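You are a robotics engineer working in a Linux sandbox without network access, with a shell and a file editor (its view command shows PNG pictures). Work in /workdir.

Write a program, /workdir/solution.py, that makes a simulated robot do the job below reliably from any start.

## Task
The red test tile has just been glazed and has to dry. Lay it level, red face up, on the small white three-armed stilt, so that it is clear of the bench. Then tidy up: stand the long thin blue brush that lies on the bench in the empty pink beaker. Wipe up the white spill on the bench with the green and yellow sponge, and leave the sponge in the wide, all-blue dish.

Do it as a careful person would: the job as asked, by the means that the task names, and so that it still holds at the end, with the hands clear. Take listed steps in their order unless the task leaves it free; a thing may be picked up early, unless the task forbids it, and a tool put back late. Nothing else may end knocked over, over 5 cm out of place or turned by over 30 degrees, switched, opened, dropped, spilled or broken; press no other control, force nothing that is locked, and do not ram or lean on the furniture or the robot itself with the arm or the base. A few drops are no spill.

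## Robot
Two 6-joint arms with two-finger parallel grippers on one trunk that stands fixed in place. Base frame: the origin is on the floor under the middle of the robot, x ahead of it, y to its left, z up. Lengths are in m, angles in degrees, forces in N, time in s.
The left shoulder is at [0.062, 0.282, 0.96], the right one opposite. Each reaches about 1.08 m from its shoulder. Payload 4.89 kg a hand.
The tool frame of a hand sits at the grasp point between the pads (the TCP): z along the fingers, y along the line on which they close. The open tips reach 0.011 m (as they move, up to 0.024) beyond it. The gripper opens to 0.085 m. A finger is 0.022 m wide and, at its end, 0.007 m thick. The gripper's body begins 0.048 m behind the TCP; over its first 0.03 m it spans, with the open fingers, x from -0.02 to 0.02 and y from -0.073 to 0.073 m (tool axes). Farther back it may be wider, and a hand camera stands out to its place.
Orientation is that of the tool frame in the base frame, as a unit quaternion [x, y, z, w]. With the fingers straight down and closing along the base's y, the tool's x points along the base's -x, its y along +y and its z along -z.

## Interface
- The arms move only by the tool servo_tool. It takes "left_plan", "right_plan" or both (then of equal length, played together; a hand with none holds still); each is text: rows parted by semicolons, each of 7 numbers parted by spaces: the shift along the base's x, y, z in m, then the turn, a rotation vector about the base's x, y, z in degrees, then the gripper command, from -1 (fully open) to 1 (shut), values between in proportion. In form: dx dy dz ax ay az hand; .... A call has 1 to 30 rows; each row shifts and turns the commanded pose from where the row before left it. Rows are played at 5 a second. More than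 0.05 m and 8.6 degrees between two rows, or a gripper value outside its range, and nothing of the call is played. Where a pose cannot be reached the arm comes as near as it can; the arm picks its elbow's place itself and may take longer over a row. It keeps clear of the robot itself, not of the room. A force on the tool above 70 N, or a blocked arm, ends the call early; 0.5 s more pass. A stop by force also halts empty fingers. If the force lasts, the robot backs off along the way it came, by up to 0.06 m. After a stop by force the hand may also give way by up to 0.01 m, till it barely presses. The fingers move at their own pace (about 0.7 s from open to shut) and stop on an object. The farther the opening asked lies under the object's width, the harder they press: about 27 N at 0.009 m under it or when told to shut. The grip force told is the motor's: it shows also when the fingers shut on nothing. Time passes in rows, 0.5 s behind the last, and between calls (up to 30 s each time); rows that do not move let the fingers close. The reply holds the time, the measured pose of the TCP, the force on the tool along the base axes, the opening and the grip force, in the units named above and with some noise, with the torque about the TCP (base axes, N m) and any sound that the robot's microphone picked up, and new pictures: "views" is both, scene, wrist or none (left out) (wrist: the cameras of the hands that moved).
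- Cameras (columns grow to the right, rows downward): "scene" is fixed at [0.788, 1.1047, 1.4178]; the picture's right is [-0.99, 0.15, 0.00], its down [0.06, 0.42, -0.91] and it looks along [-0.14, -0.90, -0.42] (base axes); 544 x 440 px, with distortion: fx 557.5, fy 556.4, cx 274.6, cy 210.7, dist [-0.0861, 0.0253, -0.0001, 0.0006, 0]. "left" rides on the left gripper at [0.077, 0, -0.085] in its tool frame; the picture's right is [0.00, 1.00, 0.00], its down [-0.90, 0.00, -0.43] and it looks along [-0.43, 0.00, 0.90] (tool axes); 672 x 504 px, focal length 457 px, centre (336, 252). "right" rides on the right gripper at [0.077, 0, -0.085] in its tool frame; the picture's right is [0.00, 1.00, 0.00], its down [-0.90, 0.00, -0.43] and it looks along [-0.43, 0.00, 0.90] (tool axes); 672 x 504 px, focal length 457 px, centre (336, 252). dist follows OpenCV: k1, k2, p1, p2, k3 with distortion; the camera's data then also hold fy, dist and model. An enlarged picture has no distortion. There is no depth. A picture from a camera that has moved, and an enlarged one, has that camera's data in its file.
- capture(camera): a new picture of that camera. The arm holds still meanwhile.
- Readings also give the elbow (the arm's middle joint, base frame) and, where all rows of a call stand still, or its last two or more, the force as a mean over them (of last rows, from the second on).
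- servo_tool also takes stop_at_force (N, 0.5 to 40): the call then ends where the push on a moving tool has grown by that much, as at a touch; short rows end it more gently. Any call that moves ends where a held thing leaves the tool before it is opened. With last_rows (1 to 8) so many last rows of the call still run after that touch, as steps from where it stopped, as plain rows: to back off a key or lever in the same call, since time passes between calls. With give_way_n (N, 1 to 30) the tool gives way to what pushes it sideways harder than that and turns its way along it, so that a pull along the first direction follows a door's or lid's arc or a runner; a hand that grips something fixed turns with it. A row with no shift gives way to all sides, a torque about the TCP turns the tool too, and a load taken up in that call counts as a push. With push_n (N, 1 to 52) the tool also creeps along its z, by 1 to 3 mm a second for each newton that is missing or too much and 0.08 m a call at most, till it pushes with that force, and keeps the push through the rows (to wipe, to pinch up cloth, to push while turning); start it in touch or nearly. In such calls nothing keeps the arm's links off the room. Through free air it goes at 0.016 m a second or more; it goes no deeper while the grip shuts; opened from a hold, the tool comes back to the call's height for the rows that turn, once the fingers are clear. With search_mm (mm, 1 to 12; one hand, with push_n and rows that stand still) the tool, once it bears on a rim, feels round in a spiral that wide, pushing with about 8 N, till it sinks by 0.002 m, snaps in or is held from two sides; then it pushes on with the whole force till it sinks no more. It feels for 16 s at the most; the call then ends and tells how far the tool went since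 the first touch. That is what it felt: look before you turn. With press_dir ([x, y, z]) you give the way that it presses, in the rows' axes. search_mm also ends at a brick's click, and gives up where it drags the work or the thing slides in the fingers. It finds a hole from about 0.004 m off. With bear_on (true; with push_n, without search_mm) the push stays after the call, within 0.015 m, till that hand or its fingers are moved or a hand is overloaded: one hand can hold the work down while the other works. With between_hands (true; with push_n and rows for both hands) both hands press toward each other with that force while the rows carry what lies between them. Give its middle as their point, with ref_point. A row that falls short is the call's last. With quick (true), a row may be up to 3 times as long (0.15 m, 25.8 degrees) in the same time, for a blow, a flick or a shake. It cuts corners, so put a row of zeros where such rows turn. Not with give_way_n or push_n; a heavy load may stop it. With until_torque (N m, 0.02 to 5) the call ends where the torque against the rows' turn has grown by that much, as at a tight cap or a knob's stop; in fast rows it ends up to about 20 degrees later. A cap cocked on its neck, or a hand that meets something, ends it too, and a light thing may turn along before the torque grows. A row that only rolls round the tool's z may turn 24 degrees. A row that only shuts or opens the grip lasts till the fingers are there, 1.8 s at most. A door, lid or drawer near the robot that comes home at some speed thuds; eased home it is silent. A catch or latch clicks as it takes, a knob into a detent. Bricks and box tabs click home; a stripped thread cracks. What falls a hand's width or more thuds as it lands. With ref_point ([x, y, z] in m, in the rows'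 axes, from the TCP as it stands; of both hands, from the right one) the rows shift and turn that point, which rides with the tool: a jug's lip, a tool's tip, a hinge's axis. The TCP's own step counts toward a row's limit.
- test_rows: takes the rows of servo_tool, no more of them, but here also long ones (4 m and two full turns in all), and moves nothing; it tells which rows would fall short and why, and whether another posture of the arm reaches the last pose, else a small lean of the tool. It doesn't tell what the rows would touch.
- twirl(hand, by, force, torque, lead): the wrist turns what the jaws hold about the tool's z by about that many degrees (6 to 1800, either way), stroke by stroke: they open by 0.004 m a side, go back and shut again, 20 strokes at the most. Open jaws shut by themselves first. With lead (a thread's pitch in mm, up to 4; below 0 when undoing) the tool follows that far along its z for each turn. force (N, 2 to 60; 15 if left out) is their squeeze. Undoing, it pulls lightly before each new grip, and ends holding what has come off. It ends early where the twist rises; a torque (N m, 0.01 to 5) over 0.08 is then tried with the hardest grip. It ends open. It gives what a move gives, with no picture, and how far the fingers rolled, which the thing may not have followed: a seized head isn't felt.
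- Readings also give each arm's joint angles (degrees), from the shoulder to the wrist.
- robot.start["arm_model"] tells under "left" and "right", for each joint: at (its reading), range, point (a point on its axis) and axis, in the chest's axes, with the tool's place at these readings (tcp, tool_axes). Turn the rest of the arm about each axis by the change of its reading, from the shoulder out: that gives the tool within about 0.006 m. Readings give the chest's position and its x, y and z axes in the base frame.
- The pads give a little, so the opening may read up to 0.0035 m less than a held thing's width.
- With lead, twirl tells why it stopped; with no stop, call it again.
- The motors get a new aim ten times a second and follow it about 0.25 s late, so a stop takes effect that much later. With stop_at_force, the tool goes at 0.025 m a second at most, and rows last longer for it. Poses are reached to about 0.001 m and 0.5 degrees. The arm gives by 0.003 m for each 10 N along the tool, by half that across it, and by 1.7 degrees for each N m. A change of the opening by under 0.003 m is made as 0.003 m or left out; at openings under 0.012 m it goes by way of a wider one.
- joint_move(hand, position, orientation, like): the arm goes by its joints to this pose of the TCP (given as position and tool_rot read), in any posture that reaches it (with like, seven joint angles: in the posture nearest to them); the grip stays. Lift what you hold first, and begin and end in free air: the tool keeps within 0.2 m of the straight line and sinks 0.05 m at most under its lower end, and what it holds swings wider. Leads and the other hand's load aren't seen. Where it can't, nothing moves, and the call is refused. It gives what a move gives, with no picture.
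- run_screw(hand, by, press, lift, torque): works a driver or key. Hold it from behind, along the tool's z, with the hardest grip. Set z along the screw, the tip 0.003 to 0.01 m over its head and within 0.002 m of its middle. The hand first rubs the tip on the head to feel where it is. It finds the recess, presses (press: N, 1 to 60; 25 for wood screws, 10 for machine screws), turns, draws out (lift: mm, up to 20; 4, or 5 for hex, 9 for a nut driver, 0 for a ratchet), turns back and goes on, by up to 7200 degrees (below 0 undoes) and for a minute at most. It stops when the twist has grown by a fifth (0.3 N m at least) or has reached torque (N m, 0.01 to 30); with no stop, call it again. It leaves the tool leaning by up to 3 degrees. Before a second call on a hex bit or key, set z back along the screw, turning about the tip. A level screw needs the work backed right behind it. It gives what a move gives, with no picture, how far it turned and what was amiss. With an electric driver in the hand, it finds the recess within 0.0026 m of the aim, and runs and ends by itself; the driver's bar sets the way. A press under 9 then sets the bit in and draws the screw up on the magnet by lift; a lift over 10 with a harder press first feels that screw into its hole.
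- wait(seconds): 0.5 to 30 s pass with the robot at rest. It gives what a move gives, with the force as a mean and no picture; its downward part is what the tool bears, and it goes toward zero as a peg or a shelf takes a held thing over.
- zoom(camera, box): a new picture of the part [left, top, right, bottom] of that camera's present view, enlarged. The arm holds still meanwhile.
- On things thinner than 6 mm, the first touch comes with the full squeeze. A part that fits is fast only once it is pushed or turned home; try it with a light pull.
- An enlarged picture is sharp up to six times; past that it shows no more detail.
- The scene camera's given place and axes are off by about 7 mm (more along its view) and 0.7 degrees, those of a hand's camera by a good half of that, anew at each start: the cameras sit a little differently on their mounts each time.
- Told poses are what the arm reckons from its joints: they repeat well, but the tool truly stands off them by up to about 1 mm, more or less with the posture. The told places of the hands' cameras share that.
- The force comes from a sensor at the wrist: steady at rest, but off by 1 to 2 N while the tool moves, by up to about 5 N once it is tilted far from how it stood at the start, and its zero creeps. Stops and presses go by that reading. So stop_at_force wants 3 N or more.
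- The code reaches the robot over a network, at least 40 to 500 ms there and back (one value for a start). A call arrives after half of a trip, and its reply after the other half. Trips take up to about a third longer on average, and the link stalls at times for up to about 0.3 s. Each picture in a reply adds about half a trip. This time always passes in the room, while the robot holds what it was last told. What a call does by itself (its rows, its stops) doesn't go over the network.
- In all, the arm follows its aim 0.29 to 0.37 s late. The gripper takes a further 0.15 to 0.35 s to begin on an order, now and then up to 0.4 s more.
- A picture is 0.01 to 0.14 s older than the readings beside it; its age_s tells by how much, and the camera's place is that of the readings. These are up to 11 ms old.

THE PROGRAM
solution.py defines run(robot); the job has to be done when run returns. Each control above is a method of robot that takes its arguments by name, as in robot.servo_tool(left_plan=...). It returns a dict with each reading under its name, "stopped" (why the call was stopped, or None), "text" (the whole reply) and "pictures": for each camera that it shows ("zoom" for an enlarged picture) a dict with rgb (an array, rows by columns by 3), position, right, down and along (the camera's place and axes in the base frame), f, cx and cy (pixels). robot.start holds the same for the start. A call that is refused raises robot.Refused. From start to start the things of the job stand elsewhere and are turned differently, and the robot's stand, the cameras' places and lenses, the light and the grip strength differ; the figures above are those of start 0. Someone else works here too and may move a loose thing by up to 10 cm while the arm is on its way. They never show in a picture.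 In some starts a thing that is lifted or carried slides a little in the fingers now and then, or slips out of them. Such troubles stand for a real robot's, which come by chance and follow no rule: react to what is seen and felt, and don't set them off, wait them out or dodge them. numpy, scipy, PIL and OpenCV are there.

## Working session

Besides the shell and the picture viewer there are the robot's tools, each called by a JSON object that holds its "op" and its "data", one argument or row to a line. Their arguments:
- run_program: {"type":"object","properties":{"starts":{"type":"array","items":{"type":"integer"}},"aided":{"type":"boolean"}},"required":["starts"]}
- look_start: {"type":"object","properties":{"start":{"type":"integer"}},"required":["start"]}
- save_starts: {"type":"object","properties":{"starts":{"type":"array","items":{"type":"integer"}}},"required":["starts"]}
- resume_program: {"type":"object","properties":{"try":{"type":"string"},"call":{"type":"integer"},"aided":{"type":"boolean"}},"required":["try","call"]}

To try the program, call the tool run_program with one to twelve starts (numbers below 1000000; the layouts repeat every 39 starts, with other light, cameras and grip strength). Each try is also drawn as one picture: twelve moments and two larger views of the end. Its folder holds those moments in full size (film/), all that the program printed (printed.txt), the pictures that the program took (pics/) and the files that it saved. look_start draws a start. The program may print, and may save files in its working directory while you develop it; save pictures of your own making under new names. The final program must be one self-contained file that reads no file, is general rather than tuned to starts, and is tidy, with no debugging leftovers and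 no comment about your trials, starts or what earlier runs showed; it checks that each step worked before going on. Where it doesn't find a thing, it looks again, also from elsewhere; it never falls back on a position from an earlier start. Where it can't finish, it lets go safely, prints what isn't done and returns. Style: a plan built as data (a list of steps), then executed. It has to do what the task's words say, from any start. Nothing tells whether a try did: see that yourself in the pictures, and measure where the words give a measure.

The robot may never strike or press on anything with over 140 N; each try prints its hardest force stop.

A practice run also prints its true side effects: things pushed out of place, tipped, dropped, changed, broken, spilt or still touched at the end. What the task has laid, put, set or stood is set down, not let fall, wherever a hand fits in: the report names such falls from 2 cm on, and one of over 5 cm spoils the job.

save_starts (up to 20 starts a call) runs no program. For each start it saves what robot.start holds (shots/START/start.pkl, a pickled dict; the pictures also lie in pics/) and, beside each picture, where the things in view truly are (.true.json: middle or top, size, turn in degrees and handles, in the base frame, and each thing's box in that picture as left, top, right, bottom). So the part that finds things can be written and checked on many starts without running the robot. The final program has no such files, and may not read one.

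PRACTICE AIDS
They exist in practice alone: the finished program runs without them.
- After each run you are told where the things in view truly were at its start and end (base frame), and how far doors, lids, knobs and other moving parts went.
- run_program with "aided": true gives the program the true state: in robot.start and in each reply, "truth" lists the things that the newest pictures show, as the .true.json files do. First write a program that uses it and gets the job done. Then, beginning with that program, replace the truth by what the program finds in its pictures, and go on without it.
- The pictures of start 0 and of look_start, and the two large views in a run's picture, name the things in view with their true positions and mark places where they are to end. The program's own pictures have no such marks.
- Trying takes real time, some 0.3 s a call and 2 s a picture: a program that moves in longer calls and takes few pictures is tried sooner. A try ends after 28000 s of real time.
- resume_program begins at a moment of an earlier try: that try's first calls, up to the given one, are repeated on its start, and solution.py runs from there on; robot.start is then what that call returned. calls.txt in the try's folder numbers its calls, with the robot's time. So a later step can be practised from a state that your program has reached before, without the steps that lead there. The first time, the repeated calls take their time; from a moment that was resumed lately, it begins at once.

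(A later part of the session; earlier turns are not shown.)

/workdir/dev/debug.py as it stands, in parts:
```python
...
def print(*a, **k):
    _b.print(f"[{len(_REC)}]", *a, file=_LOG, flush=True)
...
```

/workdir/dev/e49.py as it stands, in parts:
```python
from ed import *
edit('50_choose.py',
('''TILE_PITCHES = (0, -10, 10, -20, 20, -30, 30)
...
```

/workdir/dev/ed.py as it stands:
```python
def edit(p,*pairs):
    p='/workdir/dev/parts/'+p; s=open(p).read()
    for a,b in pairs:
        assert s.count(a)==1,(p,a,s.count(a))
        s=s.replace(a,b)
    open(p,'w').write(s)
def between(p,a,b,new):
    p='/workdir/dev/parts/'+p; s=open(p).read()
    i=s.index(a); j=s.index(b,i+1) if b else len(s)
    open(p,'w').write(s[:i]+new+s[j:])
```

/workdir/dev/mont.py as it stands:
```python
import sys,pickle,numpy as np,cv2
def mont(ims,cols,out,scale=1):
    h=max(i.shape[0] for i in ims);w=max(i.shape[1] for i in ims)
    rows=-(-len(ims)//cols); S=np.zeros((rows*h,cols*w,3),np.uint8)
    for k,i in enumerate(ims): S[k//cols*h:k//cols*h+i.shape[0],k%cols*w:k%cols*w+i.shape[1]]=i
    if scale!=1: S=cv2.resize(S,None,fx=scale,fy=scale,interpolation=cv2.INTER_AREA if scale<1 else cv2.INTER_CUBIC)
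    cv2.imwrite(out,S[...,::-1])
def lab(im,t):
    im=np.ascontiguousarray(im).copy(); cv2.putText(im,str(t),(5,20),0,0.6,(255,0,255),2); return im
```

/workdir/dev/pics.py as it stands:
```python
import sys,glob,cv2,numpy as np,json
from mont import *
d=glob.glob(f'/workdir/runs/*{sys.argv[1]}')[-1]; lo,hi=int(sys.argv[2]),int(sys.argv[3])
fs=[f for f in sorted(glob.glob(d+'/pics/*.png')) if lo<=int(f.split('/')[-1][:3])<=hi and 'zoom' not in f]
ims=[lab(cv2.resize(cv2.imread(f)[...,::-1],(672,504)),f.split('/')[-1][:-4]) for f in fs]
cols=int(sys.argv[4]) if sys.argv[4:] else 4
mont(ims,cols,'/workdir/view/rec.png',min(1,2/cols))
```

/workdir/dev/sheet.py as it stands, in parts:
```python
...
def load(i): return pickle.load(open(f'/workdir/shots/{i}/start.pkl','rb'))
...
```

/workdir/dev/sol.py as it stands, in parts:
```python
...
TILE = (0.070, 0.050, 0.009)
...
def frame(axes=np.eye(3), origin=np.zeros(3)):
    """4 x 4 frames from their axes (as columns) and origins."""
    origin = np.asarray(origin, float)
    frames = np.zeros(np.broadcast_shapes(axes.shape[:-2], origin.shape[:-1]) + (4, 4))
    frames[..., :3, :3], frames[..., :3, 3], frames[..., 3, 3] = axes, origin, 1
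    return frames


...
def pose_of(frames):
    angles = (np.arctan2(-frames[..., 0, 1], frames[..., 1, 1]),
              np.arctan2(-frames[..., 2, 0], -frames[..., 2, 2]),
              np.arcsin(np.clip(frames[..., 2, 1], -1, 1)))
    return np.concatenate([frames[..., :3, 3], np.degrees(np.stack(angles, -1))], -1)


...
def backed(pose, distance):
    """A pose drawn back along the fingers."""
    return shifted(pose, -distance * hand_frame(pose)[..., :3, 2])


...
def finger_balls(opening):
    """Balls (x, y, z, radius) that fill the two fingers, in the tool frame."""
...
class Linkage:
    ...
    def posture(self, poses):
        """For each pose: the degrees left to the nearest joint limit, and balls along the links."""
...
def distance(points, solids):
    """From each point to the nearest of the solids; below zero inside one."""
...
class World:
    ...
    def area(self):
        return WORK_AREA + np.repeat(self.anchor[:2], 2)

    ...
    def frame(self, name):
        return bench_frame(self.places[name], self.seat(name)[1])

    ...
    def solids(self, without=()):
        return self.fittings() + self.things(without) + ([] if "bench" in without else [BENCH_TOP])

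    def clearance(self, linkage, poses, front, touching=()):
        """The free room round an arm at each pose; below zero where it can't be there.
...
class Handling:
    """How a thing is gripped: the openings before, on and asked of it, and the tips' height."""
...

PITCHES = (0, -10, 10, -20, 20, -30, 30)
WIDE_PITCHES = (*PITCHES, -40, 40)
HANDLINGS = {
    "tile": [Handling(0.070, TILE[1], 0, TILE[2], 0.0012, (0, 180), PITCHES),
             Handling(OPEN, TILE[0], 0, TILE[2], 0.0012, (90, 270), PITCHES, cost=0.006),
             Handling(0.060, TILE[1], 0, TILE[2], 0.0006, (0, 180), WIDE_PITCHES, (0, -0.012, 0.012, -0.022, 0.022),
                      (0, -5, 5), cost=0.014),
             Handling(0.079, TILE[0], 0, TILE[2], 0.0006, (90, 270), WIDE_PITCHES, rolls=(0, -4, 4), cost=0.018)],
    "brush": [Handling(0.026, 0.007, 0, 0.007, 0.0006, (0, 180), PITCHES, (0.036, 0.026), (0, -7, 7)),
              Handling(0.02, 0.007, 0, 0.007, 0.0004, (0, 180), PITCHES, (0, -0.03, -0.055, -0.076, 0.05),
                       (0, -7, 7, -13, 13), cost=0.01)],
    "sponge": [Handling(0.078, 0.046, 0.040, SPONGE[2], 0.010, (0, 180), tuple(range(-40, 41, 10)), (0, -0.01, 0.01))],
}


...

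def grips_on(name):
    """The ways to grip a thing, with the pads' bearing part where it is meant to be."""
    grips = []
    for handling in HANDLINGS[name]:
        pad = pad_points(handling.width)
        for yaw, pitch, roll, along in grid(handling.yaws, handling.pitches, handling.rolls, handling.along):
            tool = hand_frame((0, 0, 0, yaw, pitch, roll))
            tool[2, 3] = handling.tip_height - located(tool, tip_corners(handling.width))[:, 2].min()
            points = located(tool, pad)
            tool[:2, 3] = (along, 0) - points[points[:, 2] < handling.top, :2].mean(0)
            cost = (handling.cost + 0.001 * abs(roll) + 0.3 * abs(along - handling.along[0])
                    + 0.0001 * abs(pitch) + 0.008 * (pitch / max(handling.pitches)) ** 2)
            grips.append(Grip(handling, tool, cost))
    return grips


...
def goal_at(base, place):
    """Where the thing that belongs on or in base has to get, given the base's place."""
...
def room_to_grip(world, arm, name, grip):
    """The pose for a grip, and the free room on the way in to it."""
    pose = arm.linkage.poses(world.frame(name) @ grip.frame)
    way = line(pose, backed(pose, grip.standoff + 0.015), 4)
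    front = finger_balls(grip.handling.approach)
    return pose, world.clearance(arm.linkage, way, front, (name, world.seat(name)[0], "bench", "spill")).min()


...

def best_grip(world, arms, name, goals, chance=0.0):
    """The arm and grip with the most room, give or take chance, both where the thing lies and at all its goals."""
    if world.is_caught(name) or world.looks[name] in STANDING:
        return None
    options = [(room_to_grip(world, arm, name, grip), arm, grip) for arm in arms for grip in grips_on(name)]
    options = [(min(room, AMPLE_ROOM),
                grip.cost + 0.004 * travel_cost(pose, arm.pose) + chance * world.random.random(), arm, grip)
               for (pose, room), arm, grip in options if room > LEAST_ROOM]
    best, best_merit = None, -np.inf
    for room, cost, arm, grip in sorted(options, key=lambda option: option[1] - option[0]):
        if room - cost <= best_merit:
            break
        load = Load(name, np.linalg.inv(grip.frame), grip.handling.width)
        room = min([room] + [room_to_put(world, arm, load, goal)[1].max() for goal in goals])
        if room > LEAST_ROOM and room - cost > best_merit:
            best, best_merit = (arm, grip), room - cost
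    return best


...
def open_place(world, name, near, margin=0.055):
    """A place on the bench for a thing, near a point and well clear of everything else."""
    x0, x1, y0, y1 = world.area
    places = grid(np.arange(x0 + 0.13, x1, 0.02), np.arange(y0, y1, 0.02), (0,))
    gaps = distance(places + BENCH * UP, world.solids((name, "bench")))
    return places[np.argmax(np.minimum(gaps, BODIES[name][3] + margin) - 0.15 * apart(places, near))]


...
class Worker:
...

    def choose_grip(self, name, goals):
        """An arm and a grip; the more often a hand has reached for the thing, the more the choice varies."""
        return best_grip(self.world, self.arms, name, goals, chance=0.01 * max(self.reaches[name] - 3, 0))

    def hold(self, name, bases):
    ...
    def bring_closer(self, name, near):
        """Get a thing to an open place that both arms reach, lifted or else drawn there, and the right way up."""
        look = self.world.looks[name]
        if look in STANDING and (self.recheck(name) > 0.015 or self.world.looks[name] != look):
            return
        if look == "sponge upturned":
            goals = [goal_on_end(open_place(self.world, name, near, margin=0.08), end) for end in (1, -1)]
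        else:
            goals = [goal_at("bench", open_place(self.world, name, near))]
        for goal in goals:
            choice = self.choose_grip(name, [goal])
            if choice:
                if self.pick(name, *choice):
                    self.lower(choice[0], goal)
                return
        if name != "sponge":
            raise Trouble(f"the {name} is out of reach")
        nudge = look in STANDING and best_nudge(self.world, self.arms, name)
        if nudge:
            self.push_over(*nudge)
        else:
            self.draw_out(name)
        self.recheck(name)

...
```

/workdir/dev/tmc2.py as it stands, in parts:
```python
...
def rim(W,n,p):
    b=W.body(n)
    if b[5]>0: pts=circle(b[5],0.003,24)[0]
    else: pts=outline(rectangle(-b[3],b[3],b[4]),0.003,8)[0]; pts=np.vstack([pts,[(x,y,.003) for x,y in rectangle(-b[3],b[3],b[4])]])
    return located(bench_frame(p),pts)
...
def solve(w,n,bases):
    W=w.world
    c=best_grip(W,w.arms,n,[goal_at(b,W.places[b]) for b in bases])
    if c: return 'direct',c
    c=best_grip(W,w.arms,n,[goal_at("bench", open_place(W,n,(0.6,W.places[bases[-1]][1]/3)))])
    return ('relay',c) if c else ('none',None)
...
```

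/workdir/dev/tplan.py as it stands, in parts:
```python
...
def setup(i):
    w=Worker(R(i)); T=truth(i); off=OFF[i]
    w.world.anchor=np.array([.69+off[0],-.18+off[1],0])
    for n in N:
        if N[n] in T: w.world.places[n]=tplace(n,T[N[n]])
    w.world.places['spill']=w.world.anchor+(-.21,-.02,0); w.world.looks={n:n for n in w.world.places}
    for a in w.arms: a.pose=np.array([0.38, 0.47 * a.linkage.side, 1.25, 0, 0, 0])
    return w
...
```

```bash
cd /workdir/dev; cp sol.py sol_050.py; cat > t4029.py <<'E'
from tmc2 import *
w=setup(12); W=w.world; print(W.anchor,{k:v.round(3).tolist() for k,v in W.places.items()})
W.places['tile']=W.places['stilt']
for p in (W.places['brush'],np.array([0.966,0.079,W.places['brush'][2]])):
    W.places['brush']=p; r,c=solve(w,'brush',['beaker']); print(p,r, 'gap',distance(rim(W,'brush',p),W.solids(('brush','bench','spill'))).min())
    o=[(room_to_grip(W,a,'brush',g),a,g) for a in w.arms for g in grips_on('brush')]
    for (q,r),a,g in sorted(o,key=lambda x:-x[0][1])[:4]:
        print('  ',a.name,q.round(3),'room %.1f'%(r*1000),'slack',a.linkage.posture(q[None])[0].round(0),pose_of(g.frame).round(3))
E
python t4029.py; ls ../runs/050_start4029/pics | grep png | tr '\n' ' '; python pics.py 050_start4029 90 112 3
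```

```text
[ 0.99 -0.18  0.  ] {'tile': [0.785, -0.08, 83.0], 'stilt': [0.708, -0.011, 169.0], 'brush': [0.97, 0.139, -92.0], 'beaker': [0.809, 0.404, 95.0], 'sponge': [0.86, 0.078, -178.091], 'dish': [0.878, -0.417, -71.0], 'spill': [0.78, -0.2, 0.0]}
[  0.97    0.139 -92.   ] relay gap 0.00983914
   left [  0.967   0.214   0.908 -92.    -10.     13.   ] room 19.2 slack [15.] [ -0.075  -0.005   0.028  -0.    -10.     13.   ]
   left [  0.967   0.214   0.908  88.     10.    -13.   ] room 19.2 slack [15.] [ -0.075  -0.005   0.028 180.     10.    -13.   ]
   left [  0.968   0.215   0.906 -92.      0.     13.   ] room 18.0 slack [20.] [-0.076 -0.005  0.026 -0.     0.    13.   ]
   left [  0.968   0.215   0.906  88.      0.    -13.   ] room 18.0 slack [20.] [ -0.076  -0.005   0.026 180.      0.    -13.   ]
[  0.966   0.079 -92.   ] none gap 0.01151254
   left [  0.959   0.033   0.909 -92.     30.     13.   ] room 2.6 slack [12.] [ 0.046 -0.005  0.029 -0.    30.    13.   ]
   left [  0.959   0.033   0.909  88.    -30.    -13.   ] room 2.6 slack [12.] [  0.046  -0.005   0.029 180.    -30.    -13.   ]
   right [  0.959   0.025   0.909 -92.    -30.     13.   ] room 2.5 slack [-0.] [  0.054  -0.005   0.029  -0.    -30.     13.   ]
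   right [  0.959   0.025   0.909  88.     30.    -13.   ] room 2.5 slack [-0.] [  0.054  -0.005   0.029 180.     30.    -13.   ]
000_left.png 000_right.png 000_scene.png 004_left.png 010_right.png 013_right.png 017_right.png 020_right.png 024_right.png 028_right.png 032_right.png 037_right.png 042_right.png 047_right.png 052_left.png 053_zoom.png 058_left.png 059_zoom.png 064_left.png 066_zoom.png 070_left.png 080_zoom.png 083_left.png 084_zoom.png 095_zoom.png 099_left.png 100_zoom.png 103_left.png 104_zoom.png 108_left.png 109_zoom.png 113_left.png 114_zoom.png 117_left.png 120_zoom.png 123_left.png 124_zoom.png 128_left.png 134_zoom.png 137_left.png 138_zoom.png 142_left.png 145_zoom.png 149_left.png 150_zoom.png 155_left.png 158_zoom.png 161_left.png 162_zoom.png 166_left.png 169_zoom.png 172_left.png 173_zoom.png 177_left.png 180_zoom.png 183_left.png 184_zoom.png 188_left.png 191_zoom.png 194_left.png 195_zoom.png 199_left.png 202_zoom.png 205_left.png 206_zoom.png 210_left.png 215_zoom.png 218_left.png 219_zoom.png 224_right.png 226_zoom.png 230_right.png 238_zoom.png 254_zoom.png 257_right.png 258_zoom.png 261_right.png 262_zoom.png 265_right.png 269_right.png 279_right.png 283_right.png 
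```

View /workdir/view/rec.png

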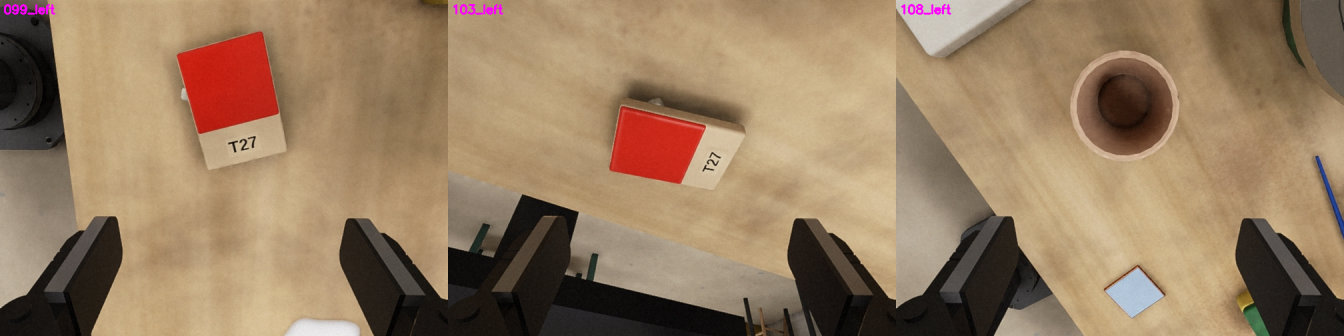

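```bash
cd /workdir/dev; cat > tmc5.py <<'E'
from tmc2 import *
import os
def pack(n,hs):
    keep=HANDLINGS[n]; out=[]
    for h in hs:
        HANDLINGS[n]=[h]; G=grips_on(n); out.append((h,np.array([g.frame for g in G]),np.array([g.standoff for g in G])))
    HANDLINGS[n]=keep; return out
def best(w,n,P,enough=0.0075):
    W=w.world; b=-1
    for h,F,S in P:
        for a in w.arms:
            poses=a.linkage.poses(W.frame(n)@F); room=np.full(len(poses),1.)
            for s in (0,1/3,2/3,1):
                r=room>0.0
                if r.any(): room[r]=np.minimum(room[r],W.clearance(a.linkage,backed(poses[r],s*(S[r,None]+.015)),finger_balls(h.approach),(n,'bench','spill')))
            b=max(b,room.max())
            if b>enough: return b
    return b
def prep(i,n):
    w=setup(i); W=w.world
    if n!='tile': W.places['tile']=W.places['stilt']
    return w
def shifts(n,per,seed=5):
    rng=np.random.default_rng(seed)
    for i in range(39):
        w=prep(i,n); W=w.world; p0=W.places[n].copy(); k=0
        for _ in range(per*5):
            a=rng.uniform(0,2*np.pi); p=p0+rng.uniform(.03,.1)*np.array([np.cos(a),np.sin(a),0])
            if distance(rim(W,n,p),W.solids((n,'bench','spill'))).min()<0.002 or p[0]<W.area[0]+.03: continue
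            W.places[n]=p; yield i,w,p
            k+=1
            if k==per: break
if __name__=='__main__':
    n=sys.argv[1]; P=pack(n,HANDLINGS[n]); bad=[]; c=0; t=time.time()
    for i,w,p in shifts(n,int(sys.argv[2])):
        c+=1
        if best(w,n,P)<0.0065: bad.append((i,p))
    print(n,len(bad),'of',c,Counter(i for i,p in bad),time.time()-t); pickle.dump(bad,open(f'/tmp/bad5_{n}.pkl','wb'))
E
(timeout 560 python tmc5.py brush 300 > /tmp/a.txt 2>&1 &  timeout 560 python tmc5.py tile 400 > /tmp/b.txt 2>&1; wait); cat /tmp/a.txt /tmp/b.txt
```

```text
brush 71 of 11700 Counter({12: 32, 19: 18, 6: 9, 8: 9, 36: 3}) 220.6608898639679
tile 0 of 15600 Counter() 105.56054854393005
```

```bash
cd /workdir/dev; cat > tmc6.py <<'E'
from tmc5 import *
bad=pickle.load(open('/tmp/bad5_brush.pkl','rb'))+[(12,np.array([0.966,0.079,-92.]))]
ws={i:prep(i,'brush') for i in set(i for i,p in bad)}
H=lambda ap,pit,al,ro:Handling(ap,.007,0,.007,.0004,(0,180),pit,al,ro)
R1=(0,-7,7,-13,13); R2=R1+(-19,19); A0=(0,-.03,-.055,-.076,.05)
for label,h in dict(ends=H(.02,PITCHES,(-.09,.066),R1), ends2=H(.02,PITCHES,(-.09,.066,.076),R1),ends3=H(.02,PITCHES,(-.09,.066,.076,.088),R1),
   narrow=H(.014,PITCHES,A0,R1), narrow_ends=H(.014,PITCHES,A0+(-.09,.066,.076),R1),
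   narrow_ends_pitch=H(.014,WIDE_PITCHES,A0+(-.09,.066,.076),R1),
   all=H(.014,WIDE_PITCHES,A0+(-.09,.066,.076),R2), all3=H(.014,WIDE_PITCHES,A0+(-.09,.066,.076,.088),R2)).items():
    P=pack('brush',[h]); left=[]
    for i,p in bad:
        ws[i].world.places['brush']=p; b=best(ws[i],'brush',P,1)
        if b<0.0065: left.append(i)
    print(label,len(P[0][1]),'left',len(left),dict(Counter(left)),'4029: %.1f'%(b*1000),flush=True)
E
timeout 570 python tmc6.py; python pics.py 050_start4029 113 117 2
```

```text
ends 140 left 54 {6: 5, 8: 6, 12: 30, 19: 13} 4029: 3.6
ends2 210 left 41 {6: 5, 8: 2, 12: 26, 19: 8} 4029: 7.9
ends3 280 left 31 {6: 5, 8: 1, 12: 20, 19: 5} 4029: 11.6
narrow 350 left 51 {6: 3, 8: 8, 12: 26, 19: 11, 36: 3} 4029: 5.5
narrow_ends 560 left 27 {6: 2, 8: 2, 12: 17, 19: 6} 4029: 10.0
narrow_ends_pitch 720 left 27 {6: 2, 8: 2, 12: 17, 19: 6} 4029: 10.0
all 1008 left 22 {6: 2, 12: 14, 19: 6} 4029: 12.6
all3 1134 left 13 {6: 2, 12: 8, 19: 3} 4029: 21.4
```

View /workdir/view/rec.png

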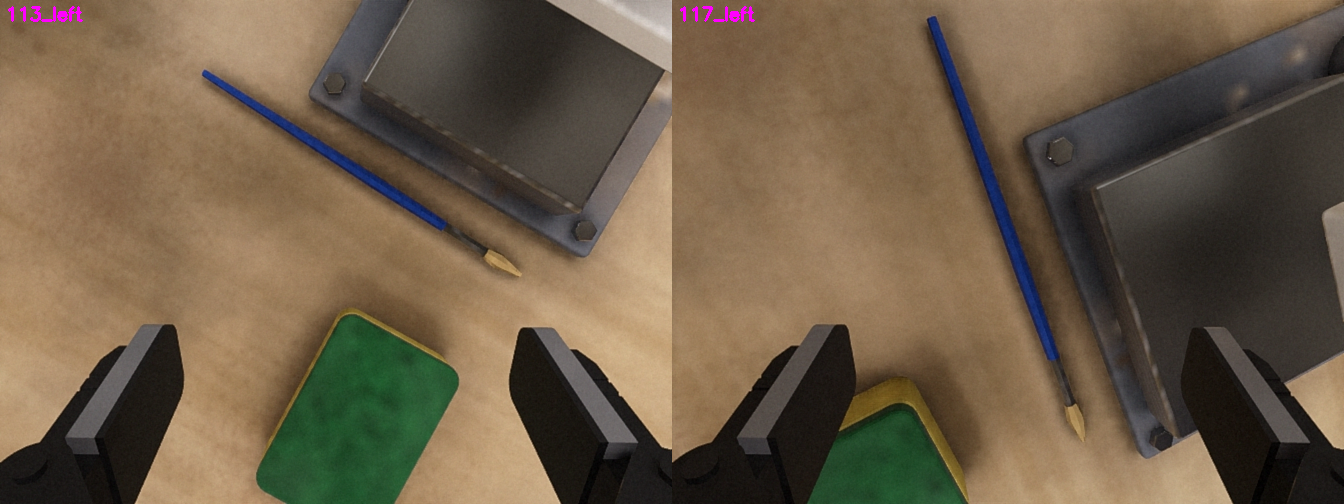

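```bash
cd /workdir/dev; cat > e51.py <<'E'
from ed import *
edit('50_choose.py',
('''PITCHES = (0, -10, 10, -20, 20, -30, 30)
WIDE_PITCHES = (*PITCHES, -40, 40)
''','''PITCHES = (0, -10, 10, -20, 20, -30, 30)
'''),
('''(90, 270), PITCHES, cost=0.006),
             Handling(0.060, TILE[1], 0, TILE[2], 0.0006, (0, 180), WIDE_PITCHES, (0, -0.012, 0.012, -0.022, 0.022),
                      (0, -5, 5), cost=0.014),
             Handling(0.079, TILE[0], 0, TILE[2], 0.0006, (90, 270), WIDE_PITCHES, rolls=(0, -4, 4), cost=0.018)],
''','''(90, 270), PITCHES, cost=0.006)],
'''),
('''tuple(range(-40, 41, 10)), (0, -0.01, 0.01))],
}
''','''(*PITCHES, -40, 40), (0, -0.01, 0.01))],
}
# Holds that serve only to lift a thing out of a cramped place.
CRAMPED_HANDLINGS = {
    "tile": [Handling(0.060, TILE[1], 0, TILE[2], 0.0006, (0, 180), (*PITCHES, -40, 40),
                      (0, -0.012, 0.012, -0.022, 0.022), (0, -5, 5)),
             Handling(0.079, TILE[0], 0, TILE[2], 0.0006, (90, 270), (*PITCHES, -40, 40), (0,), (0, -4, 4), 0.004)],
    "brush": [Handling(0.014, 0.007, 0, 0.007, 0.0004, (0, 180), PITCHES,
                       (0, -0.03, -0.055, -0.076, -0.09, 0.03, 0.05, 0.066, 0.078), (0, -7, 7, -13, 13, -19, 19))],
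    "sponge": [],
}
'''),
('''def grips_on(name):
    """The ways to grip a thing, with the pads' bearing part where it is meant to be."""
    grips = []
    for handling in HANDLINGS[name]:
''','''def grips_of(handlings):
    """The ways to grip a thing, with the pads' bearing part where it is meant to be."""
    grips = []
    for handling in handlings:
'''),
('''def best_grip(world, arms, name, goals, chance=0.0):''','''def best_grip(world, arms, name, grips, goals, chance):'''),
('''for arm in arms for grip in grips_on(name)]''','''for arm in arms for grip in grips]'''))
edit('60_worker.py',
('''    def choose_grip(self, name, goals):
        """An arm and a grip; the more often a hand has reached for the thing, the more the choice varies."""
        return best_grip(self.world, self.arms, name, goals, chance=0.01 * max(self.reaches[name] - 3, 0))
''','''    def choose_grip(self, name, goals, handlings=HANDLINGS):
        """An arm and a grip; the more often a hand has reached for the thing, the more the choice varies."""
        chance = 0.01 * max(self.reaches[name] - 3, 0)
        return best_grip(self.world, self.arms, name, grips_of(handlings[name]), goals, chance)
'''),
('''            choice = self.choose_grip(name, [goal])
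''','''            choice = self.choose_grip(name, [goal]) or self.choose_grip(name, [goal], CRAMPED_HANDLINGS)
'''))
E
python e51.py; sh build.sh; awk 'length>120' sol.py | wc -l; cat > t4029b.py <<'E'
from tplan import *
for i,n,b,p in((12,'brush','beaker',(0.966,0.079,-92.)),(19,'tile','stilt',(0.925,-0.031,47.))):
    w=setup(i); W=w.world; W.places['tile']=W.places['stilt']; W.places[n]=np.array(p); t=time.time()
    goal=goal_at("bench", open_place(W,n,(0.6,W.places[b][1]/3)))
    print(w.choose_grip(n,[goal]), end=' '); a,g=w.choose_grip(n,[goal],CRAMPED_HANDLINGS)
    print(a.name,pose_of(g.frame).round(3).tolist(),room_to_grip(W,a,n,g)[1],round(time.time()-t,1))
print(w.choose_grip('sponge',[goal],CRAMPED_HANDLINGS))
E
python t4029b.py; grep -n -E 'capture|zoom' ../runs/050_start4029/calls.txt | sed -n 24,36p | tr '\n' ';'; sed -n 100,118p ../runs/050_start4029/calls.txt | tr '\n' ';'; python pics.py 050_start4029 123 128 2
```

```text
0
None left [0.03, -0.007, 0.027, 180.0, 0.0, -19.0] 0.0050820521712303165 1.7
None right [-0.001, 0.002, 0.026, -0.0, 10.0, -5.0] 0.01259233826331528 0.5
None
81:81 126.2 s zoom;84:84 130.9 s capture;85:85 132.0 s zoom;88:88 136.5 s capture;89:89 136.8 s zoom;92:92 140.8 s capture;93:93 142.9 s zoom;96:96 146.8 s capture;98:98 149.8 s zoom;101:101 153.1 s capture;102:102 153.7 s zoom;105:105 159.2 s capture;110:110 167.8 s zoom;100 152.9 s wait;101 153.1 s capture;102 153.7 s zoom;103 157.9 s servo_tool;104 159.0 s wait;105 159.2 s capture;106 162.0 s wait;107 163.8 s servo_tool;108 165.8 s servo_tool;109 166.9 s wait;110 167.8 s zoom;111 172.1 s servo_tool;112 173.2 s wait;113 173.4 s capture;114 173.7 s zoom;115 176.8 s servo_tool;116 178.0 s wait;117 178.1 s capture;118 181.1 s wait;
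```

View /workdir/view/rec.png

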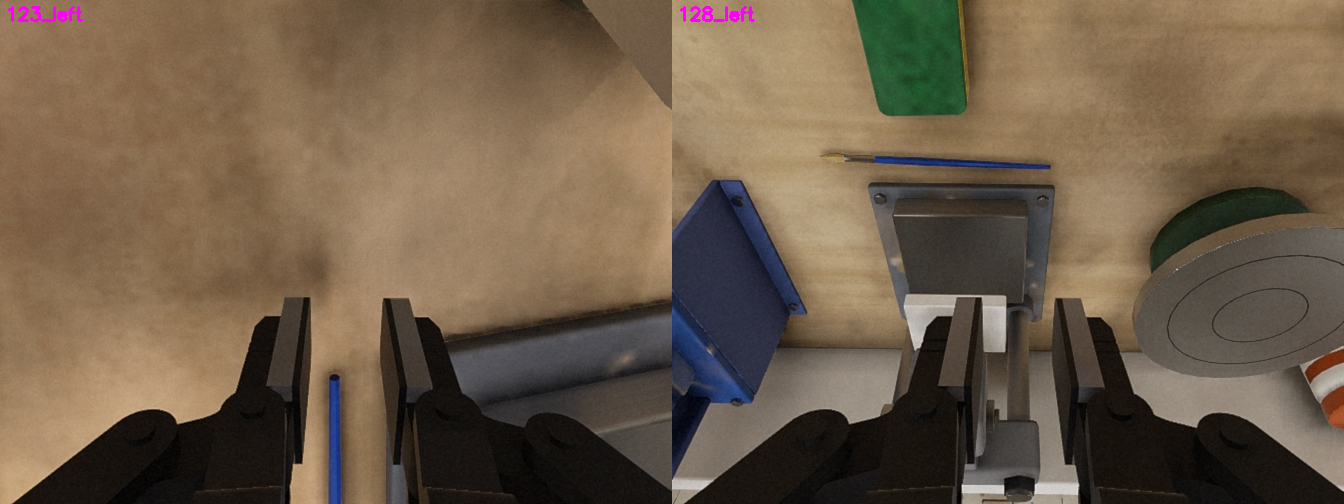

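```bash
cd /workdir && ls dev dev/parts && cat dev/exp.sh dev/exp_n.py dev/build.sh 2>/dev/null; ls; ls runs 2>/dev/null | tail -20
```

```text
dev:
base.py
brief.sh
build.sh
calls.py
debug.py
e45.py
e49.py
e51.py
ed.py
events.py
exp.sh
exp_a.py
exp_b.py
exp_c.py
exp_d.py
exp_e.py
exp_f.py
exp_g.py
exp_h.py
exp_i.py
exp_j.py
exp_k.py
exp_l.py
exp_m.py
exp_n.py
fing.py
lay.py
layouts.py
m2.py
mont.py
multi.py
offl.py
offs.py
parts
pics.py
pull27.npy
pull28.npy
rec.py
sheet.py
sol.py
sol_028.py
sol_035.py
sol_046.py
sol_050.py
sol_fallback.py
t1.py
t2043.py
t24.py
t3061.py
t3061b.py
t4029.py
t4029b.py
t457.py
t457b.py
t466.py
t583.py
t_f.py
tab.py
tanch.py
tanch2.py
tcal.py
tcling.py
tcmd.py
tdraw.py
tdraw2.py
tdraw3.py
tend.py
tex.py
tfind.py
tgap.py
thaul.py
thook.py
thook2.py
tlook.py
tmc.py
tmc2.py
tmc3.py
tmc4.py
tmc5.py
tmc6.py
tmem.py
tmove.py
tmove2.py
tplace.py
tplan.py
tpose.py
tpull.py
tpull2.py
tpull3.py
tpull4.py
tpull5.py
tpull6.py
tpull7.py
tpull8.py
tpull9.py
trake.py
trake2.py
tri.py
trim.py
tscene.py
tsp.py
tspill.py
tspill2.py
tspot.py
tyel.py
tzoom.py
vis0.py

dev/parts:
00_head.py
10_geom.py
20_vision.py
30_world.py
40_arm.py
50_choose.py
60_worker.py
cd /workdir; cat dev/parts/*.py > dev/sol.py; cat dev/sol.py dev/layouts.py dev/$1 dev/debug.py > solution.py

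_real = run
def run(robot):
    r = robot.servo_tool(right_plan=";".join(["0 0 0 0 0 0 -1"] * 5))
    pics = {c: robot.capture(camera=c)["pictures"][c] for c in ("scene", "left", "right")}
    robot.start = dict(r, pictures=pics)
    _real(robot)
cd /workdir; cat dev/parts/*.py > dev/sol.py; cat dev/sol.py dev/debug.py > solution.py
dev
pics
runs
shots
solution.py
start0
view
048_start3066
048_start3067
048_start3072
048_start3073
048_start3075
048_start3076
048_start3078
049_start3061
050_start4018
050_start4022
050_start4025
050_start4029
050_start4032
050_start4036
050_start4040
050_start4044
050_start4045
050_start4050
050_start4052
050_start4054
```

```bash
cd /workdir/dev && cat parts/50_choose.py
```

```text
# ---------------------------------------------------------------- choosing grips and viewpoints

@dataclass
class Handling:
    """How a thing is gripped: the openings before, on and asked of it, and the tips' height."""
    approach: float
    width: float
    asked: float
    top: float
    tip_height: float
    yaws: tuple
    pitches: tuple
    along: tuple = (0,)
    rolls: tuple = (0,)
    cost: float = 0.0


PITCHES = (0, -10, 10, -20, 20, -30, 30)
HANDLINGS = {
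    "tile": [Handling(0.070, TILE[1], 0, TILE[2], 0.0012, (0, 180), PITCHES),
             Handling(OPEN, TILE[0], 0, TILE[2], 0.0012, (90, 270), PITCHES, cost=0.006)],
    "brush": [Handling(0.026, 0.007, 0, 0.007, 0.0006, (0, 180), PITCHES, (0.036, 0.026), (0, -7, 7)),
              Handling(0.02, 0.007, 0, 0.007, 0.0004, (0, 180), PITCHES, (0, -0.03, -0.055, -0.076, 0.05),
                       (0, -7, 7, -13, 13), cost=0.01)],
    "sponge": [Handling(0.078, 0.046, 0.040, SPONGE[2], 0.010, (0, 180), (*PITCHES, -40, 40), (0, -0.01, 0.01))],
}
# Holds that serve only to lift a thing out of a cramped place.
CRAMPED_HANDLINGS = {
    "tile": [Handling(0.060, TILE[1], 0, TILE[2], 0.0006, (0, 180), (*PITCHES, -40, 40),
                      (0, -0.012, 0.012, -0.022, 0.022), (0, -5, 5)),
             Handling(0.079, TILE[0], 0, TILE[2], 0.0006, (90, 270), (*PITCHES, -40, 40), (0,), (0, -4, 4), 0.004)],
    "brush": [Handling(0.014, 0.007, 0, 0.007, 0.0004, (0, 180), PITCHES,
                       (0, -0.03, -0.055, -0.076, -0.09, 0.03, 0.05, 0.066, 0.078), (0, -7, 7, -13, 13, -19, 19))],
    "sponge": [],
}


@dataclass
class Grip:
    """A tool frame in the frame of the thing that it grips."""
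    handling: Handling
    frame: np.ndarray
    cost: float

    @property
    def standoff(self):
        """How far the hand is drawn back when its tips are just clear of the thing."""
        return (self.handling.top - self.handling.tip_height + 0.016) / -self.frame[2, 2]


def grips_of(handlings):
    """The ways to grip a thing, with the pads' bearing part where it is meant to be."""
    grips = []
    for handling in handlings:
        pad = pad_points(handling.width)
        for yaw, pitch, roll, along in grid(handling.yaws, handling.pitches, handling.rolls, handling.along):
            tool = hand_frame((0, 0, 0, yaw, pitch, roll))
            tool[2, 3] = handling.tip_height - located(tool, tip_corners(handling.width))[:, 2].min()
            points = located(tool, pad)
            tool[:2, 3] = (along, 0) - points[points[:, 2] < handling.top, :2].mean(0)
            cost = (handling.cost + 0.001 * abs(roll) + 0.3 * abs(along - handling.along[0])
                    + 0.0001 * abs(pitch) + 0.008 * (pitch / max(handling.pitches)) ** 2)
            grips.append(Grip(handling, tool, cost))
    return grips


@dataclass
class Goal:
    """The frames at which a thing may be put on a base, and how far the hand comes down and draws back.

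    If the thing rests in another way there, look names that way and stance is its frame in the thing's.
    """
    frames: np.ndarray
    base: str
    hover: float
    retreat: float = 0.05
    look: str = None
    stance: np.ndarray = field(default_factory=frame)


YAWS = np.arange(-180, 180, 15)
TIGHT_ROOM, LEAST_ROOM, AMPLE_ROOM = 0.003, 0.005, 0.025


def goal_at(base, place):
    """Where the thing that belongs on or in base has to get, given the base's place."""
    places = grid(place[:1], place[1:2], YAWS)
    if base == "beaker":
        lean = frame(turn(1, -70), (-0.014, 0, 0.002)) @ frame(turn(0, (0, -25, 25)))
        standing = lean @ frame(origin=(BRUSH_LENGTH / 2, 0, -BRUSH_RADIUS))
        frames = (bench_frame(places, BEAKER_FLOOR)[:, None] @ standing).reshape(-1, 4, 4)
        return Goal(frames, base, 0.125, 0.14, "brush standing")
    height, hover = {"stilt": (STILT_HEIGHT, 0.015), "dish": (DISH_FLOOR, 0.035)}.get(base, (0, 0.02))
    return Goal(bench_frame(places, height), base, hover)


def goal_on_end(place, end):
    """Where the upturned sponge has to get to stand on one end (1 or -1), from which it can be pushed over."""
    stance = frame(np.array([(0, end, 0), (0, 0, -1), (-end, 0, 0)]).T, (end * SPONGE[0] / 2, 0, SPONGE[2] / 2))
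    frames = goal_at("bench", place).frames @ np.linalg.inv(stance)
    return Goal(frames, "bench", 0.02, 0.08, "sponge on end", stance)


def room_to_grip(world, arm, name, grip):
    """The pose for a grip, and the free room on the way in to it."""
    pose = arm.linkage.poses(world.frame(name) @ grip.frame)
    way = line(pose, backed(pose, grip.standoff + 0.015), 4)
    front = finger_balls(grip.handling.approach)
    return pose, world.clearance(arm.linkage, way, front, (name, world.seat(name)[0], "bench", "spill")).min()


def room_to_put(world, arm, load, goal):
    """The poses that put a load at a goal's frames, and the free room on the way down to each."""
    poses = arm.linkage.poses(goal.frames @ np.linalg.inv(load.frame))
    ways = np.stack([shifted(poses, share * goal.hover * UP) for share in (0, 0.5, 1)]
                    + [backed(poses, share * goal.retreat) for share in (0.5, 1)], 1)
    front = np.vstack([front_balls(load.width, load), finger_balls(load.width + 0.025)])
    room = world.clearance(arm.linkage, ways, front, (load.name, goal.base, "bench", "spill")).min(1)
    if goal.base == "beaker":
        room = np.minimum(room, 2 * (poses[:, 2] - BENCH - BEAKER_HEIGHT - 0.008))
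    return poses, room


def best_grip(world, arms, name, grips, goals, chance):
    """The arm and grip with the most room, give or take chance, both where the thing lies and at all its goals."""
    if world.is_caught(name) or world.looks[name] in STANDING:
        return None
    options = [(room_to_grip(world, arm, name, grip), arm, grip) for arm in arms for grip in grips]
    options = [(min(room, AMPLE_ROOM),
                grip.cost + 0.004 * travel_cost(pose, arm.pose) + chance * world.random.random(), arm, grip)
               for (pose, room), arm, grip in options if room > LEAST_ROOM]
    best, best_merit = None, -np.inf
    for room, cost, arm, grip in sorted(options, key=lambda option: option[1] - option[0]):
        if room - cost <= best_merit:
            break
        load = Load(name, np.linalg.inv(grip.frame), grip.handling.width)
        room = min([room] + [room_to_put(world, arm, load, goal)[1].max() for goal in goals])
        if room > LEAST_ROOM and room - cost > best_merit:
            best, best_merit = (arm, grip), room - cost
    return best


def pinches_on(body, opening, firm):
    """Rough holds that do for drawing a soft thing along the bench: tool frames in its frame, and their costs.

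    The tips are down at the bench, so that the thing can't roll out under them. A firm hold is
    one with the hand nearly upright and square to the thing, as a corner alone would slip out.
    """
    skews, pitches, rolls, alongs, asides, ends = grid(
        np.arange(-45, 46, 7.5), np.arange(-60, 61, 7.5), np.arange(-18, 19, 6),
        (0, -0.01, 0.01, -0.02, 0.02, -0.03, 0.03), (0, -0.007, 0.007), (0, 180)).T
    tools = hand_frame(np.column_stack([np.zeros((len(skews), 3)), skews + ends, pitches, rolls]))
    tips = np.vstack([tip_corners(width) for width in (opening, 0.06, 0.04, 0.02)])
    tools[:, 2, 3] = 0.002 - located(tools, tips)[..., 2].min(1)
    pads = located(tools, pad_points(0.03)[::7])
    bearing = pads[..., 2:] < body[-1]
    tools[:, :2, 3] = np.column_stack([alongs, asides]) - (pads[..., :2] * bearing).sum(1) / bearing.sum(1)
    fingers = moved_balls(frame(origin=BENCH * UP) @ tools, finger_balls(opening))
    gaps = (distance(fingers[..., :3], [body]) - fingers[..., 3]).min(1)
    askew = 0.0004 * np.abs(rolls) + 0.0007 * np.maximum(np.abs(skews) - (23 if firm else 30), 0)
    costs = ((3 if firm else 1) * askew + 0.00025 * np.abs(skews) + 0.0001 * np.abs(pitches)
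             + 0.2 * np.abs(asides) + 15 * alongs ** 2 + np.maximum(0.003 - gaps, 0))
    return tools[gaps > -0.002], costs[gaps > -0.002]


def ways_out(world, name):
    """Shifts that take a thing along the bench into the open, the best first."""
    place = world.places[name]
    lengths, bearings = grid(np.arange(0.12, 0.33, 0.04), np.arange(110, 251, 5)).T
    shifts = lengths[:, None] * turn(2, bearings)[..., 0]
    shifts = shifts[world.over_bench(place + shifts, 0.11)]
    lying = moved_balls(bench_frame(place), LOAD_BALLS[name])
    swept = lying[:, :3] + np.linspace(0.15, 1, 10)[:, None, None, None] * shifts[:, None]
    gaps = (np.minimum(distance(swept, world.fittings()) + 0.012, distance(swept, world.things((name,))) - 0.012)
            - lying[:, 3]).min(-1)
    merits = np.minimum(gaps[-1], 0.06) + 3 * np.minimum(gaps.min(0), 0.02) - 0.1 * apart(place + shifts, (0.6, -0.1))
    return [shifts[i] for i in np.argsort(-merits) if gaps[:, i].min() > min(0, gaps[0].max() - 0.004)]


def best_pull(world, arms, name):
    """An arm, its opening and its poses for drawing a soft thing out: before the pinch, at it and at the end."""
    def room_at(arm, opening, poses):
        return world.clearance(arm.linkage, poses, finger_balls(opening), (name, "bench", "spill"))

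    options = []
    for opening in (OPEN, 0.07):
        tools, costs = pinches_on(world.body(name), opening, firm=world.is_caught(name))
        for arm in arms:
            poses = arm.linkage.poses(world.frame(name) @ tools)
            entries = backed(poses, (world.body(name)[-1] + 0.008) / -tools[:, 2, 2, None])
            room = np.full(len(poses), 0.015)
            for share in (0, 0.5, 1):
                rows = room > TIGHT_ROOM
                room[rows] = np.minimum(room[rows], room_at(arm, opening, (poses + share * (entries - poses))[rows]))
            merits = 2.5 * room - costs - 0.002 * travel_cost(poses, arm.pose)
            options += [(merits[i], room[i], arm, opening, entries[i], poses[i])
                        for i in np.flatnonzero(room > TIGHT_ROOM)]
    shifts = ways_out(world, name)
    for _, room, arm, opening, entry, pose in sorted(options, key=lambda option: -option[0])[:100]:
        for shift in shifts:
            if room_at(arm, opening, line(pose, shifted(pose, shift), 16)).min() > max(0.75 * room, TIGHT_ROOM):
                return arm, opening, entry, pose, shifted(pose, shift)
    raise Trouble(f"the {name} is out of reach")


def headroom(world, arm, name, end):
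    """How far, up to 0.018, a hand that pinches a thing can rise and still go straight to end."""
    for rise in (0.018, 0.012, 0.006):
        way = shifted(line(arm.pose, end, 16), rise * UP)
        if world.clearance(arm.linkage, way, arm.front, (name, "bench", "spill")).min() > LEAST_ROOM:
            return rise
    return 0.0


def leaning_back(world, arm, name, pose, heading):
    """A pose with the shut tips just above their place, and the fingers pointing along heading as far as may be."""
    tips = backed(pose, -tip_reach(0))[:3] + 0.015 * UP
    poses = backed(grid(*tips[:, None], pose[3:4], np.arange(-30, 31, 10), (0, -10, 10)), tip_reach(0))
    ways = np.vstack([line(pose, poses, 6), [backed(poses, 0.06)]])
    room = world.clearance(arm.linkage, ways, finger_balls(OPEN), (name, "bench", "spill")).min(0)
    poses = np.vstack([poses[room > LEAST_ROOM], pose])
    return poses[np.argmax(hand_frame(poses)[:, :3, 2] @ heading)]


def best_nudge(world, arms, name):
    """An arm, and the poses between which its shut fingers push the standing sponge over, green side up."""
    options, height = [], 0.75 * world.body(name)[-1]
    landed = located(world.frame(name), line((0, -0.04, 0.016), (0, -0.07, 0.016), 2))
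    if distance(landed, world.solids((name, "bench", "spill"))).min() < 0.045 or not world.over_bench(landed).all():
        return None
    for yaw, pitch in grid(YAWS[::3], (0, -20, 20)):
        way = hand_frame([(0, y, height, yaw, pitch, 0) for y in np.linspace(0.042, -0.035, 5)])
        for arm in arms:
            poses = arm.linkage.poses(world.frame(name) @ way @ frame(origin=(0, 0, -tip_reach(0))))
            room = min(world.clearance(arm.linkage, poses, finger_balls(0), (name,)).min(), AMPLE_ROOM)
            if room > LEAST_ROOM:
                options.append((room - 0.004 * travel_cost(poses[0], arm.pose), arm, poses[0], poses[-1]))
    return max(options, key=lambda option: option[0])[1:] if options else None


def open_place(world, name, near, margin=0.055):
    """A place on the bench for a thing, near a point and well clear of everything else."""
    x0, x1, y0, y1 = world.area
    places = grid(np.arange(x0 + 0.13, x1, 0.02), np.arange(y0, y1, 0.02), (0,))
    gaps = distance(places + BENCH * UP, world.solids((name, "bench")))
    return places[np.argmax(np.minimum(gaps, BODIES[name][3] + margin) - 0.15 * apart(places, near))]


def best_viewpoint(world, arm, points, reach, subject=None, near=None, attitudes=None, unlike=()):
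    """The pose from which an arm's camera sees points best from about reach away, and its merit.

    The pose keeps close to near, if given, and looks from another side than the eyes in unlike.
    """
    if attitudes is None:
        attitudes = grid(YAWS[::2], (-25, -10, 5, 20, 35), (0,))
    asides, shares = ((0, -12, 12, -24, 24), (0.8, 1, 1.25, 1.6)) if arm.load else ((0,), (1, 1.25, 1.6))
    aims = grid((6, 15, 24), asides, reach * np.array(shares))
    targets = CAMERA_AT + (turn(1, -aims[:, 0]) @ turn(0, aims[:, 1]))[..., 2] * aims[:, 2:]
    axes = hand_frame(np.pad(attitudes, ((0, 0), (3, 0))))[:, None, :3, :3]
    frames = frame(axes, points.mean(0) - (axes @ targets[..., None])[..., 0]).reshape(-1, 4, 4)
    poses = arm.linkage.poses(frames)
    room = world.clearance(arm.linkage, poses, arm.front)
    usable = (room > 0.012) & (world.over_bench(poses) if arm.load else True)
    if not usable.any():
        return None, -np.inf
    frames, poses, room = frames[usable], poses[usable], room[usable]
    rays = located(np.linalg.inv(frames), points) - CAMERA_AT
    right, down, along = np.moveaxis(rays @ CAMERA_AXES, -1, 0)
    seen = (np.abs(right) < 0.68 * along) & (np.abs(down) < 0.5 * along)
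    front = arm.front[:, :3] - CAMERA_AT
    passing = dot(front, front) - (rays @ front.T) ** 2 / dot(rays, rays)[..., None]
    seen &= (passing > (1.2 * arm.front[:, 3]) ** 2).all(-1)
    eyes = located(frames, CAMERA_AT[None])
    solids = world.solids((subject, "bench", "spill"))
    seen &= np.all([distance(points + share * (eyes - points), solids) > 0.003
                    for share in (0.05, 0.12, 0.2, 0.3, 0.4, 0.5, 0.6, 0.75)], 0)
    sights = eyes[:, 0] - points.mean(0)
    lengths = np.linalg.norm(sights, axis=1)
    merit = (2.5 * seen.mean(1) + 4 * np.minimum(room, 0.05) - 0.25 * lengths / reach + 0.6 * sights[:, 2] / lengths
             - (0.4 * travel_cost(poses, arm.pose) if near is None else 0.6 * travel_cost(poses, near)))
    merit -= 3 * world.exposure(poses, arm.load) + 4 * np.maximum(0.01 - world.beaker_margin(poses, arm.front), 0)
    for eye in unlike:
        earlier = (eye - points.mean(0)) / np.linalg.norm(eye - points.mean(0))
        merit -= 0.5 * ramp(sights @ earlier / lengths, 0.75, 1)
    return poses[np.argmax(merit)], merit.max()


def wiping_way(world, arm, stain, overshoot):
    """Poses that take the held sponge to and fro over the stained points, and their free room."""
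    options = []
    for yaw in YAWS:
        turned = bench_frame((*stain.mean(0)[:2], yaw))
        local = located(np.linalg.inv(turned), stain)[:, :2]
        inset = np.array(SPONGE[:2]) / 2 - (overshoot, 0.03 + overshoot / 2)
        low, high = local.min(0) + inset, local.max(0) - inset
        low, high = np.minimum(low, (low + high) / 2), np.maximum(high, (low + high) / 2)
        lanes = np.linspace(low[0], high[0], int((high[0] - low[0]) / 0.03) + 2)
        corners = [(x, y, 0) for x in lanes for y in (low[1], high[1], low[1])]
        poses = arm.linkage.poses(turned @ frame(origin=corners) @ np.linalg.inv(arm.load.frame))
        way = np.vstack([line(a, b, 4) for a, b in zip(poses, poses[1:])])
        room = world.clearance(arm.linkage, way, arm.front, ("bench", "spill")).min()
        options.append((min(room, 0.04) - 0.02 * travel_cost(poses[0], arm.pose), poses, room))
    return max(options, key=lambda option: option[0])[1:]
```

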